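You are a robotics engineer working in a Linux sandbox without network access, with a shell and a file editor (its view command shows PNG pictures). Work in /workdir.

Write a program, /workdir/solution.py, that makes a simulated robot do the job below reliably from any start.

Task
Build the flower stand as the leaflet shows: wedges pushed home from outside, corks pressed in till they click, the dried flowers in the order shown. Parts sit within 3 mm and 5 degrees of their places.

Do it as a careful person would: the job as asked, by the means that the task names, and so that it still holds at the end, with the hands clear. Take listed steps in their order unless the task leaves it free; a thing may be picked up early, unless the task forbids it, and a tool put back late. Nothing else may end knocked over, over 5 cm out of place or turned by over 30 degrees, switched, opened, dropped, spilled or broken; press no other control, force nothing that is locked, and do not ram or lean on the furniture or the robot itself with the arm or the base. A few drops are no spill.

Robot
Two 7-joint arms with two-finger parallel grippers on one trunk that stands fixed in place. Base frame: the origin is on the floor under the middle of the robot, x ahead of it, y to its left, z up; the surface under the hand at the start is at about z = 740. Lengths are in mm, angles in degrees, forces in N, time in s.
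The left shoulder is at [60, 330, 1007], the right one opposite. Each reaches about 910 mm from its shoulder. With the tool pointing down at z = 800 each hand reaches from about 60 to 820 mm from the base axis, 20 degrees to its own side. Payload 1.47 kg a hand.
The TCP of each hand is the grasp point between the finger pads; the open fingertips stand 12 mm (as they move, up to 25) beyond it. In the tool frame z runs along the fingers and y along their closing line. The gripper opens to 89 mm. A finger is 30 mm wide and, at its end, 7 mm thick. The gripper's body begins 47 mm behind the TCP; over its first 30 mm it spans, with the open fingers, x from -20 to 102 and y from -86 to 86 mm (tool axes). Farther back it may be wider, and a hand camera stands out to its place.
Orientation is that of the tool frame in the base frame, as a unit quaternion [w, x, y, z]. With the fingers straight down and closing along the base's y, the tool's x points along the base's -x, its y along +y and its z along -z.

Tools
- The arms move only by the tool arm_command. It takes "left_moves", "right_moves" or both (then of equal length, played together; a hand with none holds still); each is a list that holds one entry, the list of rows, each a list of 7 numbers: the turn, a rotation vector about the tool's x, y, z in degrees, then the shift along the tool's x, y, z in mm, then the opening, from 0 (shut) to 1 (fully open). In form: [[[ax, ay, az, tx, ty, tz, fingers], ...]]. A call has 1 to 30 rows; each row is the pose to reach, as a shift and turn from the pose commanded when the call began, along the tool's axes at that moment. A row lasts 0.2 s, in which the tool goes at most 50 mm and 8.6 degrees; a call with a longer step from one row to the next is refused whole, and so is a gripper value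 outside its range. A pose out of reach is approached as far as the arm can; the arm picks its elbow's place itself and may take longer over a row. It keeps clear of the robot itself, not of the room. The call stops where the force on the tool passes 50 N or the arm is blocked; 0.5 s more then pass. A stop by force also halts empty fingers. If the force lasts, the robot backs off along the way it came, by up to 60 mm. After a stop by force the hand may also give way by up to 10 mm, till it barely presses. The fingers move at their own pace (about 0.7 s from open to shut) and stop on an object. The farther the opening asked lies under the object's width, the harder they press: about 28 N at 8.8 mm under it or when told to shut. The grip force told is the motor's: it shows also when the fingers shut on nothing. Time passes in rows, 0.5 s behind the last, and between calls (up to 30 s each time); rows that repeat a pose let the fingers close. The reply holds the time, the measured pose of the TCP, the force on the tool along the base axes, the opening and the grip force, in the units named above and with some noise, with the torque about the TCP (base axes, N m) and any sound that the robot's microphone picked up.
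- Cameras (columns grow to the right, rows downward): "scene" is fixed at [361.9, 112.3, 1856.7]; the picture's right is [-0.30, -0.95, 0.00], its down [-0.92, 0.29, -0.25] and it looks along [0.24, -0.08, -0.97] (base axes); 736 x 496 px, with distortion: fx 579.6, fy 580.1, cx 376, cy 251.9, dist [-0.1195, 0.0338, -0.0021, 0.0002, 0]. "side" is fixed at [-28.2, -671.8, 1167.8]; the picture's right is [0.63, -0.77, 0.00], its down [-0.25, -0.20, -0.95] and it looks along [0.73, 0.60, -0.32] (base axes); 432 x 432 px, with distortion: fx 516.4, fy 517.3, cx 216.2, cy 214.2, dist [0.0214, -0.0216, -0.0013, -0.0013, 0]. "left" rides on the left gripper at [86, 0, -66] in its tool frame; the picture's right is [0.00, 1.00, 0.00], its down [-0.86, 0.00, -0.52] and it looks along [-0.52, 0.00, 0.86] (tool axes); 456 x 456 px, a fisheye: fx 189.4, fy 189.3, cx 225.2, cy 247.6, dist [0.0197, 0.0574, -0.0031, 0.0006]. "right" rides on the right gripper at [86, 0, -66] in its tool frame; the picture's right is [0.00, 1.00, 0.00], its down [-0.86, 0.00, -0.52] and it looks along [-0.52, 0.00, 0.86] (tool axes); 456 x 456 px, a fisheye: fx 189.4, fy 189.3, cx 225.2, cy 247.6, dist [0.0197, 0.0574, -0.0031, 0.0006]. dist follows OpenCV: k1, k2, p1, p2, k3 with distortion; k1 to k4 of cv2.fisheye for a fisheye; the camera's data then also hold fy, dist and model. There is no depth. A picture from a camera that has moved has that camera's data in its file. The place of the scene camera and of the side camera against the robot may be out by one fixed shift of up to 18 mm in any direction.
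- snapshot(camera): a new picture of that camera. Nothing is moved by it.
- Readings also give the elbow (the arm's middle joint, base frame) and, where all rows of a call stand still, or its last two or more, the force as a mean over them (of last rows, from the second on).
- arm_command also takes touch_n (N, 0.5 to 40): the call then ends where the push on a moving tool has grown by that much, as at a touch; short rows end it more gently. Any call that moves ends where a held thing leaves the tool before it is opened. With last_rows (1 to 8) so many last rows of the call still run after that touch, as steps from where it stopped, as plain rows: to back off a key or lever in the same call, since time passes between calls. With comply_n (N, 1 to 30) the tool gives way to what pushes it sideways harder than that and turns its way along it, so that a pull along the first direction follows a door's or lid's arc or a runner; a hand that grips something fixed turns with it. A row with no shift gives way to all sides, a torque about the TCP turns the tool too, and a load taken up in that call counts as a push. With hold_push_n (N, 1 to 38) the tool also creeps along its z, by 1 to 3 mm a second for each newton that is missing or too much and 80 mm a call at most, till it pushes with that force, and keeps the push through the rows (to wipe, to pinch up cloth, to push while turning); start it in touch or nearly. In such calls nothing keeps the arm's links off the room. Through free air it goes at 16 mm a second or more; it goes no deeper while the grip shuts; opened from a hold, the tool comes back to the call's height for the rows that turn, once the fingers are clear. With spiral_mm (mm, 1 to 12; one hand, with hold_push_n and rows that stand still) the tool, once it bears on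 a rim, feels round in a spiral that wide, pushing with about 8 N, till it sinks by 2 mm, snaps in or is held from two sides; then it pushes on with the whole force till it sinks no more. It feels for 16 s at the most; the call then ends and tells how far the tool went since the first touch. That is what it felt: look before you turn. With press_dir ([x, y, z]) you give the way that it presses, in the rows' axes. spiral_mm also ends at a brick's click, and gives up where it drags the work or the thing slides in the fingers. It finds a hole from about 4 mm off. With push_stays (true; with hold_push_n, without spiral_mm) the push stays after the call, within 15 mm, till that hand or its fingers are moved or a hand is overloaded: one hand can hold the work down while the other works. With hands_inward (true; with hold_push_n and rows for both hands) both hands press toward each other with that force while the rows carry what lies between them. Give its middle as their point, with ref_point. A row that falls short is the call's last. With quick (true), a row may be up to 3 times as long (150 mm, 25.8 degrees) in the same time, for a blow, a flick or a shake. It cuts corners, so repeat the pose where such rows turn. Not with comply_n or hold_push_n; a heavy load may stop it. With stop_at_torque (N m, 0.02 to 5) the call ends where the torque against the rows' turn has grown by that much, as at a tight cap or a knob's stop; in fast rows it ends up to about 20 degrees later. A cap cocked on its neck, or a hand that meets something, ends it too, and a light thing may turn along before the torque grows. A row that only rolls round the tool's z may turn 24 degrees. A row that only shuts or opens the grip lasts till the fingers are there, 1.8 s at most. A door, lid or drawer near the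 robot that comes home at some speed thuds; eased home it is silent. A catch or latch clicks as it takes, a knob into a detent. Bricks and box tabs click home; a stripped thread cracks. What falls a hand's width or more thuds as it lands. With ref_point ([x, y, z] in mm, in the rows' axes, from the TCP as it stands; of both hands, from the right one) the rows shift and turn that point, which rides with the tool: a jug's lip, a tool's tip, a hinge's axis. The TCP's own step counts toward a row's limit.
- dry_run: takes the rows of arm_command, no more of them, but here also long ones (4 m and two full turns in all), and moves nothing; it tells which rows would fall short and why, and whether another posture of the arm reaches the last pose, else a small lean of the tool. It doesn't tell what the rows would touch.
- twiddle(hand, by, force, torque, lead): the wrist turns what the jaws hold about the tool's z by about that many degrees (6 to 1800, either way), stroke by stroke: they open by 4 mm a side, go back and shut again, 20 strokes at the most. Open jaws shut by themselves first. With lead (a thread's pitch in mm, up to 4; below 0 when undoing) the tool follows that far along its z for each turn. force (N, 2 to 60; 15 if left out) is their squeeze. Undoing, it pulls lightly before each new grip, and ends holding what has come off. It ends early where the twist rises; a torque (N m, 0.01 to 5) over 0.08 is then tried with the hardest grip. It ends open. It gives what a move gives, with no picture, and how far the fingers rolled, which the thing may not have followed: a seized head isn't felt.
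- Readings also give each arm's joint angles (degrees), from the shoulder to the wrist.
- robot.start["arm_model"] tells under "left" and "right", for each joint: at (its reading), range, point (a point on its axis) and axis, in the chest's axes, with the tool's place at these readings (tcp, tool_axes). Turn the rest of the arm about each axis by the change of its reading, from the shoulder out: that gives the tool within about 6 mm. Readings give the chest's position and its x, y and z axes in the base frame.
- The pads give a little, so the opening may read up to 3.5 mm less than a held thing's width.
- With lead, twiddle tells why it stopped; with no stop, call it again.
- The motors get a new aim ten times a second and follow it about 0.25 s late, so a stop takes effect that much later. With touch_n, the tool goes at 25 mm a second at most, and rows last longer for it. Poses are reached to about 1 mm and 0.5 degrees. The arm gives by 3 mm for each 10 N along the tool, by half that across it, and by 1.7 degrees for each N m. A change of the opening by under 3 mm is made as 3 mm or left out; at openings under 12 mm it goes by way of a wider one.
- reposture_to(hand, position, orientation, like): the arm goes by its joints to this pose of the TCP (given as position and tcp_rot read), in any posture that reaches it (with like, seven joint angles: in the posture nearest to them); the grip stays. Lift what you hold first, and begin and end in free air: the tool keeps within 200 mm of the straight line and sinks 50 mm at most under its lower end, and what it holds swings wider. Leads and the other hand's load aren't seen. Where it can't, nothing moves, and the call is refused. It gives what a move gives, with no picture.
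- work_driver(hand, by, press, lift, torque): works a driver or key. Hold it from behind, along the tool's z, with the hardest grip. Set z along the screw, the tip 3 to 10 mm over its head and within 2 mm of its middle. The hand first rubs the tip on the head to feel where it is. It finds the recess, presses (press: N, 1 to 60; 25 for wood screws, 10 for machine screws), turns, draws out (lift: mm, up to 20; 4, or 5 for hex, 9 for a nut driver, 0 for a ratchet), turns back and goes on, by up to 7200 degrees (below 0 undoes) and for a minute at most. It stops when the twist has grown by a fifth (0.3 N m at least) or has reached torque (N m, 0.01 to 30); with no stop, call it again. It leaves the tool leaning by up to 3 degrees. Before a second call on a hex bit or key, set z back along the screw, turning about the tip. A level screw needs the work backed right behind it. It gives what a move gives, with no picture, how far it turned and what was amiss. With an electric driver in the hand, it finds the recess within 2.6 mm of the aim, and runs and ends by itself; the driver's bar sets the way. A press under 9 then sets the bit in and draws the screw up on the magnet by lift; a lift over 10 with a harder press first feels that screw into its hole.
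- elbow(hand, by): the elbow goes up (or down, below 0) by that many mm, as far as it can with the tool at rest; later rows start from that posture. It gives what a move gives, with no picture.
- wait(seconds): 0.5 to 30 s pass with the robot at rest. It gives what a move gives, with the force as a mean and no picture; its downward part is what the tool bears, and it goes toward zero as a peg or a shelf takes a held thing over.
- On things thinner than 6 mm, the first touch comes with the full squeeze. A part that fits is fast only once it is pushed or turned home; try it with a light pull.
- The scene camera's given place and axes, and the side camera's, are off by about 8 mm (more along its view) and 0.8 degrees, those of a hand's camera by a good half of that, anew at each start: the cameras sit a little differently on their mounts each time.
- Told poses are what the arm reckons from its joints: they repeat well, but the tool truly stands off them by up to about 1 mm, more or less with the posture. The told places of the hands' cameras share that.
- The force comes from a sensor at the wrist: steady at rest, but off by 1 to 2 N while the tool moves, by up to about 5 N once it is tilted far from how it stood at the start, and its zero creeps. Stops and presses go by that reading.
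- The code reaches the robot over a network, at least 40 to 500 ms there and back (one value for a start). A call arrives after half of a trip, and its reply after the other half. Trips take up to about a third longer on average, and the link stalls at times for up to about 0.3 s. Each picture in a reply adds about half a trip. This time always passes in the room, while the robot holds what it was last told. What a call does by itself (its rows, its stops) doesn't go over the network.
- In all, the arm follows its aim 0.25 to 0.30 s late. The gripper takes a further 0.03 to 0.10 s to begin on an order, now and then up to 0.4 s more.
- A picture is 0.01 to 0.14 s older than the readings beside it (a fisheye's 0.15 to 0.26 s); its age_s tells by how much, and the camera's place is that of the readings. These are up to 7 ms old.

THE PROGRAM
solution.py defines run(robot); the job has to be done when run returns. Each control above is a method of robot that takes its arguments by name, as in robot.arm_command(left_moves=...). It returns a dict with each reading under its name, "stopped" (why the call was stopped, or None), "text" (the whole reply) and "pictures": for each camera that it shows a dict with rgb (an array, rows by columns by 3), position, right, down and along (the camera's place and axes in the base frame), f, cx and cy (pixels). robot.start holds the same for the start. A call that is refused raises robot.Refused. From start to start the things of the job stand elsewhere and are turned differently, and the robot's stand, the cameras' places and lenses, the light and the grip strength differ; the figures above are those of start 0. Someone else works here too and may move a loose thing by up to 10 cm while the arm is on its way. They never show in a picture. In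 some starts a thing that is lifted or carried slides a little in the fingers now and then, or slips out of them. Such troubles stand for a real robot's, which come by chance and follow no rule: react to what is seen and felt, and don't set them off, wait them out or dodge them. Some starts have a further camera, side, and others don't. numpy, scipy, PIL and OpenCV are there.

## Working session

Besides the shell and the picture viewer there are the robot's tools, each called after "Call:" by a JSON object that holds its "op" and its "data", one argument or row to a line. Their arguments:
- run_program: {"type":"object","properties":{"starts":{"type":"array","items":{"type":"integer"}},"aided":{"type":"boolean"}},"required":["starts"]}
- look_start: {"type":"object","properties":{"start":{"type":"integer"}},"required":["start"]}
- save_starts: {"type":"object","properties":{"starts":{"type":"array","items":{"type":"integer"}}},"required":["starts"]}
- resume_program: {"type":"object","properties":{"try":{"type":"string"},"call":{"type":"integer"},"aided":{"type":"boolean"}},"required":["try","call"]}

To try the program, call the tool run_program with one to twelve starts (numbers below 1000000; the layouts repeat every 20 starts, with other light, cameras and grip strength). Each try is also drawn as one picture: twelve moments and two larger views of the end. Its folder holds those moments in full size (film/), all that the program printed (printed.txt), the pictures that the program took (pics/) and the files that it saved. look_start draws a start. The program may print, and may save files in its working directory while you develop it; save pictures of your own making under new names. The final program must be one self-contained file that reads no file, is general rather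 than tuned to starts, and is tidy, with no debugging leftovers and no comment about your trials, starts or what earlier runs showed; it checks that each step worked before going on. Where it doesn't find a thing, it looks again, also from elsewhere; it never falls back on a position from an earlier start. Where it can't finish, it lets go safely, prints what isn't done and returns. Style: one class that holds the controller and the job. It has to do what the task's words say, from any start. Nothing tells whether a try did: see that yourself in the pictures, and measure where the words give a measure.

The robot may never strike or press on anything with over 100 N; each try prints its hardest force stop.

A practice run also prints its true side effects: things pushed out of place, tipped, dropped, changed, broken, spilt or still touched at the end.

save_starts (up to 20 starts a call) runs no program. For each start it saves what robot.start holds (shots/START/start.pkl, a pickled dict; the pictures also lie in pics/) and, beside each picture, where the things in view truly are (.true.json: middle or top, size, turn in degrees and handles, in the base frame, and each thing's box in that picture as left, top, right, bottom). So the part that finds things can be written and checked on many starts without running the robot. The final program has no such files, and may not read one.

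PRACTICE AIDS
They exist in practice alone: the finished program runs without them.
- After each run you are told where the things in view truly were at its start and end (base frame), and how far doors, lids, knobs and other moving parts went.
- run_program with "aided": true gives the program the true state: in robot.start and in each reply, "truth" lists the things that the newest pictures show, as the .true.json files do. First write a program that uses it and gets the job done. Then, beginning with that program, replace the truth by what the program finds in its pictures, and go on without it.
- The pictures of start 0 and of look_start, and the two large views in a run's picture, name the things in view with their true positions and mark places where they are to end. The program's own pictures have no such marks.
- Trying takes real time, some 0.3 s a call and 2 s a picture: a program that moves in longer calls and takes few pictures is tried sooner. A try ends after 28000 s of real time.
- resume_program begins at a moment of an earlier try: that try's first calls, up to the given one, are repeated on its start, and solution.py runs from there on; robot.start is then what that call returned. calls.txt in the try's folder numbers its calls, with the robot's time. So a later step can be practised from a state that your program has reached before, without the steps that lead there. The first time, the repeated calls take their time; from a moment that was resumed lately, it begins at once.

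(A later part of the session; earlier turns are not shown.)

```bash
cd /workdir; wc -l src/*.py; cat src/00_head.py src/10_build.py src/15_free.py src/25_init.py
```

```text
   107 src/00_head.py
   130 src/10_build.py
    83 src/12_kit.py
    36 src/14_tint.py
    53 src/15_free.py
    88 src/17_grasp.py
    15 src/25_init.py
    71 src/30_arm.py
   190 src/32_move.py
   217 src/40_see.py
   204 src/45_find.py
    74 src/50_world.py
   195 src/52_track.py
   238 src/55_plan.py
   306 src/60_job.py
    63 src/80_dbg.py
     4 src/90_run.py
    21 src/91_dbgrun.py
  2095 total
"""Builds the flower stand of the leaflet with a two-armed robot.

Lengths are in mm, angles in degrees and forces in N. A pose is a 4x4 matrix in the base frame.
"""
from functools import lru_cache
from types import SimpleNamespace as Record

import cv2
import numpy as np
from numpy.linalg import inv as inverse
from scipy.spatial import cKDTree
from scipy.spatial.transform import Rotation

HANDS = ('left', 'right')
X, Y, Z = np.eye(3)


# ---------------------------------------------------------------- geometry

def pose(position=(0, 0, 0), axes=np.eye(3)):
    result = np.eye(4)
    result[:3, :3], result[:3, 3] = axes, position
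    return result


def shift(x=0.0, y=0.0, z=0.0):
    return pose((x, y, z))


def turn(axis, degrees):
    return pose(axes=cv2.Rodrigues(np.radians(degrees) * np.asarray(axis, float))[0])


def carry(a, points):
    return np.asarray(points) @ a[:3, :3].T + a[:3, 3]


def carry_all(poses, points):
    return points @ poses[:, :3, :3].transpose(0, 2, 1) + poses[:, None, :3, 3]


def motions(shifts, turns):
    """A stack of poses from rows of shifts and of rotation vectors."""
    result = np.tile(np.eye(4), (len(shifts), 1, 1))
    result[:, :3, :3], result[:, :3, 3] = Rotation.from_rotvec(turns, degrees=True).as_matrix(), shifts
    return result


def about(point, motion):
    return pose(point) @ motion @ pose(-np.asarray(point))


def moved(a, by):
    return pose(a[:3, 3] + by, a[:3, :3])


def dot(a, b):
    return np.einsum('...i,...i->...', a, b)


def norm(v):
    return np.sqrt(dot(v, v))


def unit(v):
    return v / (norm(v)[..., None] + 1e-12)


def apart(a, b):
    return norm(a[:3, 3] - b[:3, 3])


def turn_between(a, b):
    """The rotation vector, in a's axes, that turns pose a into pose b."""
    return Rotation.from_matrix(a[:3, :3].T @ b[:3, :3]).as_rotvec(degrees=True)


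def blend(a, b, share):
    return moved(a @ turn(turn_between(a, b), share), share * (b - a)[:3, 3])


def tip_onto(a, b):
    """The shortest turn that takes direction a to direction b."""
    axis = np.cross(a, b)
    return turn(unit(axis), np.degrees(np.arctan2(norm(axis), a @ b)))


def heading(v):
    return np.degrees(np.arctan2(v[1], v[0]))


def tool_pose(position, yaw, lean=0.0):
    """Fingers down, the camera looking toward yaw; a lean swings the fingers that way."""
    return moved(turn(Z, yaw) @ turn(Y, 180 - lean), position)


def thin_out(poses):
    """As few of the poses after the first as leave each within one row's step of the one before."""
    kept = [poses[0]]
    for place, after in zip(poses[1:], poses[2:]):
        if apart(kept[-1], after) > 43 or norm(turn_between(kept[-1], after)) > 7.7:
            kept.append(place)
    return [*kept[1:], *poses[1:][-1:]]


def other_hand(hand):
    return HANDS[hand == 'left']


# ---------------------------------------------------------------- shapes

def oblong(size_x, size_y, z, x=0.0, y=0.0):
    return np.array([[x + i * size_x / 2, y + j * size_y / 2, z]
                     for i, j in ((-1, -1), (1, -1), (1, 1), (-1, 1))])


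def circle(width, z, x=0.0, y=0.0):
    angles = np.linspace(0, 2 * np.pi, 24, endpoint=False)
    return np.c_[x + width / 2 * np.cos(angles), y + width / 2 * np.sin(angles), np.full(24, z)]


def scaled(ring, factor):
    return ring.mean(0) + factor * (ring - ring.mean(0))


def skin(rings):
    """The surface through the rings: its facets, and its outer edges.

    An edge holds its start, its end, and the normals and middles of the two facets that meet there.
    """
    a = np.array(rings, float)
    b = np.roll(a, -1, 1)
    normals = unit(np.cross(b[1:] - a[:-1], a[1:] - b[:-1]))
    facets = np.stack([a[:-1], b[:-1], b[1:], a[1:]], 2)
    middles = facets.mean(2)
    around = np.stack([a[1:-1], b[1:-1], normals[:-1], normals[1:], middles[:-1], middles[1:]], 2)
    along = np.stack([a[:-1], a[1:], np.roll(normals, 1, 1), normals, np.roll(middles, 1, 1), middles], 2)
    edges = np.concatenate([around.reshape(-1, 6, 3), along.reshape(-1, 6, 3)])
    return Record(facets=facets.reshape(-1, 4, 3), edges=edges[dot(edges[:, 5] - edges[:, 4], edges[:, 2]) < -1e-3])


def body(*rings):
    return skin([scaled(rings[0], 0.01), *rings, scaled(rings[-1], 0.01)])


def turned(*profile):
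    """A round body from pairs of width and height."""
    return body(*[circle(width, z) for width, z in profile])


def hole(ring, inward=-Z):
    rim = skin([scaled(ring, 1.8), ring, ring + 10 * inward]).edges
    return Record(facets=np.zeros((0, 4, 3)), edges=rim[np.abs(rim[:, 2] @ inward) > 0.9])


def block(size_x, size_y, bottom, top, x=0.0, y=0.0, round_off=False):
    """A box or an upright cylinder: its middle, its half sizes, and whether it is round."""
    return [x, y, (bottom + top) / 2, size_x / 2, size_y / 2, (top - bottom) / 2, round_off]


def rod(width, bottom, top):
    return block(width, width, bottom, top, round_off=True)


def block_body(solid):
    x, y, z, half_x, half_y, half_z, _ = solid
    return body(*[oblong(2 * half_x, 2 * half_y, z + side * half_z, x, y) for side in (-1, 1)])


def surface(solids, spacing):
    """Points all over the faces of the blocks."""
    clouds = []
    for solid in np.array(solids, float):
        half = solid[3:6]
        ticks = [np.linspace(-1, 1, int(np.ceil(2 * size / spacing)) + 1) for size in half]
        for k in range(3):
            face = np.stack(np.meshgrid(*ticks[:k], [-1, 1], *ticks[k + 1:]), -1).reshape(-1, 3)
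            if solid[6]:
                face[:, :2] /= np.maximum(1, norm(face[:, :2]))[:, None]
            clouds.append(solid[:3] + face * half)
    return np.unique(np.concatenate(clouds), axis=0)


def edge_samples(edges, spacing):
    counts = np.maximum(1, np.round(norm(edges[:, 1] - edges[:, 0]) / spacing)).astype(int)
    shares = np.concatenate([(np.arange(count) + 0.5) / count for count in counts])[:, None]
    edges = np.repeat(edges, counts, 0)
    tangents = unit(edges[:, 1] - edges[:, 0])
    return Record(points=edges[:, 0] + shares * (edges[:, 1] - edges[:, 0]), tangents=tangents, normals=edges[:, 2:4],
                  widths=2 * norm(np.cross(edges[:, 4:] - edges[:, :1], tangents[:, None])),
                  smooth=dot(edges[:, 2], edges[:, 3]) > 0.85)


def face_samples(facets, count=240):
    """Points spread evenly over the facets, with normals as long as the area that each stands for."""
    normals = np.cross(facets[:, 2] - facets[:, 0], facets[:, 3] - facets[:, 1]) / 2
    areas, steps = np.cumsum(norm(normals)), np.arange(count) + 0.5
    chosen = np.searchsorted(areas, steps / count * areas[-1])
    u, v = (steps * 0.7549 % 1)[:, None], (steps * 0.5698 % 1)[:, None]
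    a, b, c, d = facets[chosen].transpose(1, 0, 2)
    return Record(points=(a + u * (b - a)) * (1 - v) + (d + u * (c - d)) * v,
                  normals=unit(normals[chosen]) * areas[-1] / count)


def shape(colour, solids, bodies=None, holes=(), spacing=2.0, rests=(), order=1, levels=(0, 8)):
    """A thing's model: its edges and faces to see it by, and blocks for what it hides and touches.

    The rests are the ways in which it can lie other than upright, the levels the heights over the table at which it
    may do so; order counts the turns about z after which it looks the same.
    """
    skins = [*(bodies or map(block_body, solids)), *holes]
    facets = np.concatenate([each.facets for each in skins])
    corners = np.unique(facets.reshape(-1, 3).round(2), axis=0)
    middle = (corners.min(0) + corners.max(0)) / 2
    span = norm(corners - middle).max()
    return Record(colour=colour, solids=np.array(solids, float), cloud=surface(solids, 2.0), corners=corners,
                  edges=edge_samples(np.concatenate([each.edges for each in skins]), spacing),
                  faces=face_samples(facets), middle=middle, span=span, radius=span,
                  rests=np.array([pose(), *rests]), levels=np.array(levels),
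                  symmetries=np.array([turn(Z, 360 * k / order) for k in range(order)]))


def first_hit(solids, origin, rays, margin):
    """How far each ray goes before it meets one of the blocks, grown by margin."""
    result = np.full(len(rays), np.inf)
    steps = 1 / np.where(np.abs(rays.T) < 1e-6, 1e-6, rays.T)
    for solid in solids:
        start, half = origin - solid[:3], np.maximum(solid[3:6] + margin, 0.1)
        middle, span = -start[:, None] * steps, half[:, None] * np.abs(steps)
        enter, leave = (middle - span).max(0), (middle + span).min(0)
        if solid[6]:
            flat = rays[:, 0] ** 2 + rays[:, 1] ** 2 + 1e-12
            nearest = -rays[:, :2] @ start[:2] / flat
            chord = np.sqrt(np.maximum(nearest ** 2 + (half[0] ** 2 - start[:2] @ start[:2]) / flat, 0))
            enter, leave = np.maximum(enter, nearest - chord), np.minimum(leave, nearest + chord)
        result = np.where((0 < enter) & (enter < leave) & (enter < result), enter, result)
    return result


def freedom(members, frame, shifts, turns):
    """A way for things or views to move together in a fit, with the spread to expect along the frame's axes."""
    return Record(members=members, frame=frame, motion=pose(), spread=np.r_[shifts * np.ones(3), turns * np.ones(3)])


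def among(thing, things):
    return any(thing is other for other in things)


# ---------------------------------------------------------------- the arms

JOINT_LIMITS = np.array([[-170, -110, -170, 24, -170, -85, -169], [170, 110, 170, 168, 170, 170, 169]])
EASY_JOINTS = np.array([[-120, -60, -70, 42, -95, 10, -150], [120, 75, 70, 150, 95, 130, 150]])
JOINT_WEIGHTS = np.array([0, 0, 1.2, 0, 0.5, 0, 0.02]) * 1e-4
WIDEST, STAND_OFF, ARMS_APART = 89.0, 60.0, 190.0
AT_EASE = {'left': tool_pose((260, 480, 1080), 215), 'right': tool_pose((260, -480, 1080), 145)}
SURVEYED = {'left': np.array([600.0, 280, 1030]), 'right': np.array([600.0, -280, 1030])}
SURVEY_ROUND = np.array([(-130, -220, 0), (80, -190, 0), (120, 0, 0), (70, 200, 0), (-130, 220, 0)])
CAMERA_AND_WRIST = [block(34, 34, -80, -44, x=94), block(40, 30, -80, -60, x=58), block(30, 44, -128, -82, x=-47),
                    rod(100, -270, -150)]
ARM_GIRTH = np.array([(0, 0, -55), (45, 0, -35), (-45, 0, -35), (0, 45, -35), (0, -45, -35)])
MAP_CORNER, MAP_SIZE = np.array([100, -800]), np.array([900, 1600])


def fingertip(opening):
    """How far the fingertips stand beyond the TCP at this opening."""
    return np.sqrt(55 ** 2 - (opening / 2 - 9) ** 2) - 30


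@lru_cache(maxsize=None)
def gripper_shape(opening):
    """Blocks for the finger plates and their ribs, then for the links and the body."""
    tip, half = fingertip(opening), opening / 2
    fingers = [(31, 7, tip - 42, tip, 3.5), (16, 7, tip - 42, tip - 6, 10.5), (32, 22, tip - 54, tip - 36, 12),
               (32, 38, -50, tip - 52, 19)]
    solids = [block(*sizes, y=side * (half + out)) for *sizes, out in fingers for side in (-1, 1)]
    return Record(solids=np.array([*solids, block(64, 106, -150, -47, x=7)]), middle=-50 * Z, radius=125.0)


@lru_cache(maxsize=None)
def gripper_cloud(opening, shut_to, coming=0.0):
    """Points on all that the gripper sweeps as it comes so far along its axis and shuts to that width."""
    solids = np.r_[gripper_shape(opening).solids, CAMERA_AND_WRIST] + [0, 0, -coming / 2, 0, 0, coming / 2, 0]
    fingers = np.r_[solids[:4], gripper_shape(shut_to).solids[:2]]
    return np.r_[surface(fingers, 5.5), surface(solids[4:] + np.array([0, 0, 0, 3, 3, 3, 0]), 13)].astype(np.float32)


def cells(points):
    """Where the points fall in a flattened height map of square millimetres."""
    row, column = (np.clip(points[..., k] - MAP_CORNER[k], 0, MAP_SIZE[k] - 1).astype(np.int32) for k in (0, 1))
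    return row * MAP_SIZE[1] + column


class StandBuilder:
    """The controller of both arms, and the job. A RuntimeError stands for a setback from which it goes on."""

    def __init__(self, robot):
        self.robot, self.state, self.random = robot, robot.start, np.random.default_rng(0)
        self.arms = {hand: self.read_arm(hand) for hand in HANDS}
        self.openings = dict.fromkeys(HANDS, WIDEST)
        self.mounts, self.rays, self.whites, self.edge = {}, {}, {}, 0.0
        self.things = [Record(kind=kind, shape=SHAPES[kind], pose=None, level=True, clear=False, last=None, was=None,
                              seat=None, home=False, misses=0) for kind in KIT]
        self.plinth, self.load, self.clicked = self.things[0], None, False
        self.sure, self.surveys, self.setbacks, self.giving_up = 0.4, 0, 0, False
```

```bash
cd /workdir; cat src/30_arm.py src/32_move.py
```

```text
    # ------------------------------------------------------------ kinematics

    def read_arm(self, hand):
        start = self.robot.start
        model = start['arm_model'][hand]
        chest = pose(start['chest position'], np.array(start['chest axes']).T)
        axes = unit(np.array(model['axis']) @ chest[:3, :3].T)
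        return Record(at=np.array(model['at']), range=np.array(model['range']), axes=axes,
                      skew=np.cross(np.eye(3), axes[:, None]), points=carry(chest, model['point']),
                      tool=self.tool(hand))

    def forward(self, hand, joints):
        """Tool axes, TCP, joint axes and joint points for each row of joint angles."""
        arm = self.arms[hand]
        change = np.radians(joints - arm.at)[..., None, None]
        turns = np.eye(3) + np.sin(change) * arm.skew + (1 - np.cos(change)) * (arm.skew @ arm.skew)
        frame, offset = np.tile(np.eye(3), (len(joints), 1, 1)), np.zeros((len(joints), 3))
        axes, points = [], []
        for k in range(7):
            axes.append(frame @ arm.axes[k])
            points.append(frame @ arm.points[k] + offset)
            frame = frame @ turns[:, k]
            offset = points[k] - frame @ arm.points[k]
        return (frame @ arm.tool[:3, :3], frame @ arm.tool[:3, 3] + offset,
                np.stack(axes, 1), np.stack(points, 1))

    def tool_poses(self, hand, joints):
        poses = np.tile(pose(), (len(joints), 1, 1))
        poses[:, :3, :3], poses[:, :3, 3], _, _ = self.forward(hand, joints)
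        return poses

    @staticmethod
    def strain(joints):
        """How awkward postures are, and the slope of that by joint."""
        beyond = joints - np.clip(joints, EASY_JOINTS[0], EASY_JOINTS[1])
        return ((joints ** 2) @ JOINT_WEIGHTS + (beyond ** 2).sum(-1) / 200,
                2 * joints * JOINT_WEIGHTS + beyond / 100)

    def upright_posture(self, hand, poses):
        """A first guess at the joints: elbow up, arm in one plane, the last joint turned to suit."""
        arm = self.arms[hand]
        wrist = poses[:, :3, 3] - 240 * poses[:, :3, 2] - arm.points[0]
        joints = np.tile([0.0, 20, 0, 95, 0, 70, 0], (len(poses), 1))
        joints[:, 0] = heading(wrist.T) * arm.axes[0, 2]
        frame, _, axes, _ = self.forward(hand, joints)
        rest = frame.transpose(0, 2, 1) @ poses[:, :3, :3]
        roll = np.degrees(np.arctan2(rest[:, 1, 0] - rest[:, 0, 1], rest[:, 0, 0] + rest[:, 1, 1]))
        joints[:, 6] = roll * np.sum(axes[:, 6] * frame[:, :, 2], -1)
        return joints

    def postures(self, hand, poses, like=None):
        """Joint angles for each pose, and their strain: infinite where the pose is out of reach."""
        poses = np.asarray(poses)
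        joints = self.upright_posture(hand, poses) if like is None else np.zeros((len(poses), 7)) + like
        for step in range(22):
            frame, tcp, axes, points = self.forward(hand, joints)
            twist = Rotation.from_matrix(poses[:, :3, :3] @ frame.transpose(0, 2, 1)).as_rotvec()
            error = np.concatenate([(poses[:, :3, 3] - tcp) / 300, twist], 1)
            columns = np.concatenate([np.cross(axes, tcp[:, None] - points) / 300, axes], 2)
            rows = columns.transpose(0, 2, 1)
            drift = np.zeros_like(joints)
            if like is None and step < 16:
                drift = np.clip(-self.strain(joints)[1], -0.25, 0.25)
            wanted = error[..., None] - rows @ drift[..., None]
            change = drift + (columns @ np.linalg.solve(rows @ columns + 4e-4 * np.eye(6), wanted))[..., 0]
            change /= np.maximum(1, np.abs(change).max(1, keepdims=True) / 0.45)
            joints = np.clip(joints + np.degrees(change), JOINT_LIMITS[0], JOINT_LIMITS[1])
            if like is not None and norm(error).max() < 1e-3:
                break
        return joints, np.where(norm(error) < 4e-3, self.strain(joints)[0], np.inf)


    # ------------------------------------------------------------ moving

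    def tool(self, hand):
        axes = Rotation.from_quat(np.roll(self.state[hand + '_tcp_rot'], -1)).as_matrix()
        return pose(self.state[hand + '_position'], axes)

    def joints(self, hand):
        return np.array(self.state[hand + '_joint angles'])

    def width(self, hand):
        return self.state[hand + '_grip_width']

    def force(self, hand):
        return np.array(self.state[hand + '_wrist_force'])

    def command(self, control, **arguments):
        """Makes a call that moves the robot, and follows what the hand holds."""
        self.state = control(**arguments)
        self.after_call(control, arguments)  #DBG
        self.clicked |= any(sound in str(self.state.get('heard')) for sound in ('snap', 'click'))
        if self.load:
            hand, thing = self.load.hand, self.load.thing
            thing.pose = self.tool(hand) @ inverse(self.load.grasp.pose)
            if self.width(hand) < 1.4:
                self.load = None
                self.lose(thing)
                raise RuntimeError(f'the {thing.kind} slipped out of the fingers')
            if self.width(hand) < self.load.grasp.least - 1:
                self.load.grasp.least, self.load.handicap = 0, 60
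                raise RuntimeError(f'the {thing.kind} has turned in the fingers')

    def go(self, hand, *goals, pace=44.0, **options):
        """Moves the tool straight from goal to goal, by so many mm a row; returns how far it ends from the last."""
        steps, last = [], self.tool(hand)
        for goal in goals:
            count = int(max(apart(last, goal) / pace, norm(turn_between(last, goal)) / 7.8)) + 1
            steps, last = steps + [blend(last, goal, (k + 1) / count) for k in range(count)], goal
        steps += [last] * (len(steps) > 1 and not options)
        for some in np.array_split(steps, (len(steps) + 25) // 26):
            start = self.tool(hand)
            rows = [[*turn_between(start, step), *(inverse(start) @ step)[:3, 3], self.openings[hand] / WIDEST]
                    for step in some]
            self.command(self.robot.arm_command, **{hand + '_moves': [np.round(rows, 3).tolist()]}, **options)
            if self.state['stopped'] or apart(self.tool(hand), some[-1]) > 5:
                break
        return apart(self.tool(hand), last)

    def grip(self, hand, opening):
        self.openings[hand] = opening
        self.go(hand, self.tool(hand))

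    def feel(self, hand, force, *goals):
        """Goes slowly from goal to goal till the tool meets something; returns how far it ends from the last."""
        return self.go(hand, *goals, pace=5, touch_n=force)

    def push_down(self, hand, force, aside=np.zeros(3), **options):
        tool = self.tool(hand)
        self.go(hand, *[moved(tool, aside * share) for share in (0.4, 0.8, 1, 1)], hold_push_n=force,
                press_dir=(-tool[2, :3]).round(4).tolist(), **options)

    def relief(self, things):
        """Height maps of the table, the leaflet and these things; each has them wider by a further margin."""
        x, leaflet = np.arange(MAP_SIZE[0]) + MAP_CORNER[0], max(self.edge, 400) + EDGE_TO_LEAFLET
        ground = np.select([x < self.edge - 3, x < leaflet + 35], [0, TABLE], TABLE + 1.7 * (x - leaflet))
        heights = np.repeat(ground, MAP_SIZE[1]).astype(np.float32)
        for thing in things:
            points = carry(thing.pose, thing.shape.cloud).astype(np.float32)
            np.maximum.at(heights, cells(points), points[:, 2])
        maps = [cv2.morphologyEx(heights.reshape(MAP_SIZE), cv2.MORPH_CLOSE, np.ones((3, 3)))]
        for size in (3, 5, 7, 13):
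            maps.append(cv2.dilate(maps[-1], cv2.getStructuringElement(cv2.MORPH_ELLIPSE, (size, size))))
        return maps

    @staticmethod
    def headroom(heights, poses, cloud):
        """For each pose, how far the cloud stays above the height map."""
        points = carry_all(np.asarray(poses, np.float32), cloud)
        return (points[..., 2] - heights.ravel()[cells(points)]).min(1)

    def arm_room(self, heights, hand, joints):
        """For each posture, how far the wrist and the forearm stay above the height map."""
        elbows, wrists = self.forward(hand, joints)[3][:, [3, 5], None].transpose(1, 0, 2, 3)
        points = np.concatenate([wrists + share * (elbows - wrists) + ARM_GIRTH for share in (0, 0.15, 0.3, 0.5)], 1)
        return (points[..., 2] - heights.ravel()[cells(points)]).min(1)

    def bulk(self, hand):
        """Points on the gripper and on what it holds, in the tool's frame."""
        cloud = gripper_cloud(round(max(self.width(hand), self.openings[hand])),
                              round(self.width(hand) if self.load else self.openings[hand]))
        if self.load and self.load.hand == hand:
            cloud = np.r_[cloud, carry(inverse(self.load.grasp.pose), self.load.thing.shape.cloud[::5])]
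        return cloud.astype(np.float32)

    def obstacles(self):
        return self.known(self.load.thing) if self.load else self.known()

    def safe_height(self):
        """The height to keep above while things stand in unknown places."""
        heights = [thing.shape.corners[:, 2].max() + 25 for thing in self.things if thing.pose is None]
        return TABLE + max(heights, default=0)

    def nearness(self, hand, joints):
        """For each posture of this arm, how far it is from the other arm."""
        bones = []
        for side, angles in ((hand, joints), (other_hand(hand), self.joints(other_hand(hand))[None])):
            frame, tcp, _, points = self.forward(side, angles)
            chain = np.stack([points[:, 3], points[:, 5], tcp - 200 * frame[..., 2], tcp, tcp + frame @ (95, 0, -60)], 1)
            bones.append(np.concatenate([chain[:, 1:] + share * (chain[:, :-1] - chain[:, 1:])
                                         for share in (0, 0.33, 0.67)], 1))
        return norm(bones[0][:, :, None] - bones[1][0]).min((1, 2))

    def ascent(self, hand, start, joints):
        """Poses and postures straight above this one; higher up they draw in where the arm is too short."""
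        inward = unit((self.shoulder(hand) - start[:3, 3]) * (1, 1, 0))
        poses, postures, pulls = [start], [joints], np.array([0, 8, 16, 28])
        for step in range(12):
            options = [moved(poses[-1], 25 * Z + pull * inward) for pull in pulls]
            found, strain = self.postures(hand, options, postures[-1])
            best = np.argmin(strain + (0.1 if step > 1 else 2) * pulls)
            if np.isinf(strain[best]) or poses[-1][2, 3] > 1150:
                break
            poses, postures = poses + [options[best]], postures + [found[best]]
        return np.array(poses), np.array(postures)

    def swing_room(self, start, end, cloud):
        """How far the cloud is sure to stay above things when the arm goes by its joints, which stray from the line."""
        reach = norm(cloud[cloud[:, 2] > -30]).max()
        line = np.linspace(start[:2, 3], end[:2, 3], 15)
        tops = [carry(thing.pose, thing.shape.corners)[:, 2].max() for thing in self.obstacles()
                if norm(line - self.middle(thing)[:2]).min() < 200 + reach + thing.shape.span]
        return min(start[2, 3], end[2, 3]) - 50 - reach - max([self.safe_height(), *tops])

    def route(self, hand, goal, by_rows):
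        """The way to a pose: up, across as low as is clear, and down; by rows if no joint has to swing far."""
        (joints,), (strain,) = self.postures(hand, [goal])
        if np.isinf(strain):
            raise RuntimeError('a pose is out of reach')
        ups, leaving = self.ascent(hand, self.tool(hand), self.joints(hand))
        downs, coming = self.ascent(hand, goal, joints)
        heights, cloud, routes = self.relief(self.obstacles())[-1], self.bulk(hand), []
        lowest = [carry_all(poses, cloud)[..., 2].min(1) for poses in (ups, downs)]
        for level in self.safe_height() + np.arange(0, 400, 15):
            up, down = (min(np.searchsorted(low, level), len(low) - 1) for low in lowest)
            postures, change = np.linspace(leaving[up], coming[down], 41), np.abs(coming[down] - leaving[up])
            across = self.tool_poses(hand, postures)
            across[:, :3, 3] += np.linspace((ups[up] - across[0])[:3, 3], (downs[down] - across[-1])[:3, 3], 41)
            room = min(self.headroom(heights, across, cloud).min(), self.arm_room(heights, hand, postures).min() + 10)
            plain = by_rows and postures[:, 5].min() > 15 and change[2] < 25 and change[4] < 70 and abs(joints[6]) < 160
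            lacking = 0 if plain else min(0, self.swing_room(ups[up], downs[down], cloud))
            routes.append(Record(room=room, score=min(room, 15) + lacking / 20, plain=plain, up=ups[:up + 1],
                                 across=across, down=downs[down::-1], like=coming[down],
                                 postures=np.r_[postures, coming[:down]]))
            if routes[-1].score == 15:
                break
        return max(routes, key=lambda route: route.score)

    def follow(self, hand, *goals):
        """Goes by rows through free air; returns whether the hand got there, and backs off if it met something."""
        if not goals or self.go(hand, *goals) < 4:
            return True
        if 'force' in (self.state['stopped'] or '') or norm(self.force(hand)) > 8:
            self.go(hand, moved(self.tool(hand), 40 * Z), pace=15)
            raise RuntimeError('the hand met something on its way')
        return False

    def travel(self, hand, goal, by_rows=True):
        """Takes the hand to a pose in free air."""
        route = self.route(hand, goal, by_rows)
        if goal is not AT_EASE[hand]:
            if route.room < 0:
                self.rest(hand)
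                raise RuntimeError('there is no clear way')
            if self.nearness(hand, route.postures).min() < ARMS_APART:
                self.rest(other_hand(hand))
        up, across, down = map(thin_out, (route.up, route.across, route.down))
        if route.plain:
            if not self.follow(hand, *up, route.up[-1], *across, route.down[0], *down, goal):
                self.travel(hand, goal, False)
            return
        self.follow(hand, *up)
        self.command(self.robot.reposture_to, hand=hand, position=route.down[0][:3, 3].tolist(),
                     orientation=np.roll(Rotation.from_matrix(route.down[0][:3, :3]).as_quat(), 1).tolist(),
                     like=route.like.tolist())
        if apart(self.tool(hand), route.down[0]) > 5 or not self.follow(hand, *down):
            raise RuntimeError('the hand did not get there')

    def rest(self, hand):
        if apart(self.tool(hand), AT_EASE[hand]) > 20:
            self.travel(hand, AT_EASE[hand])
```

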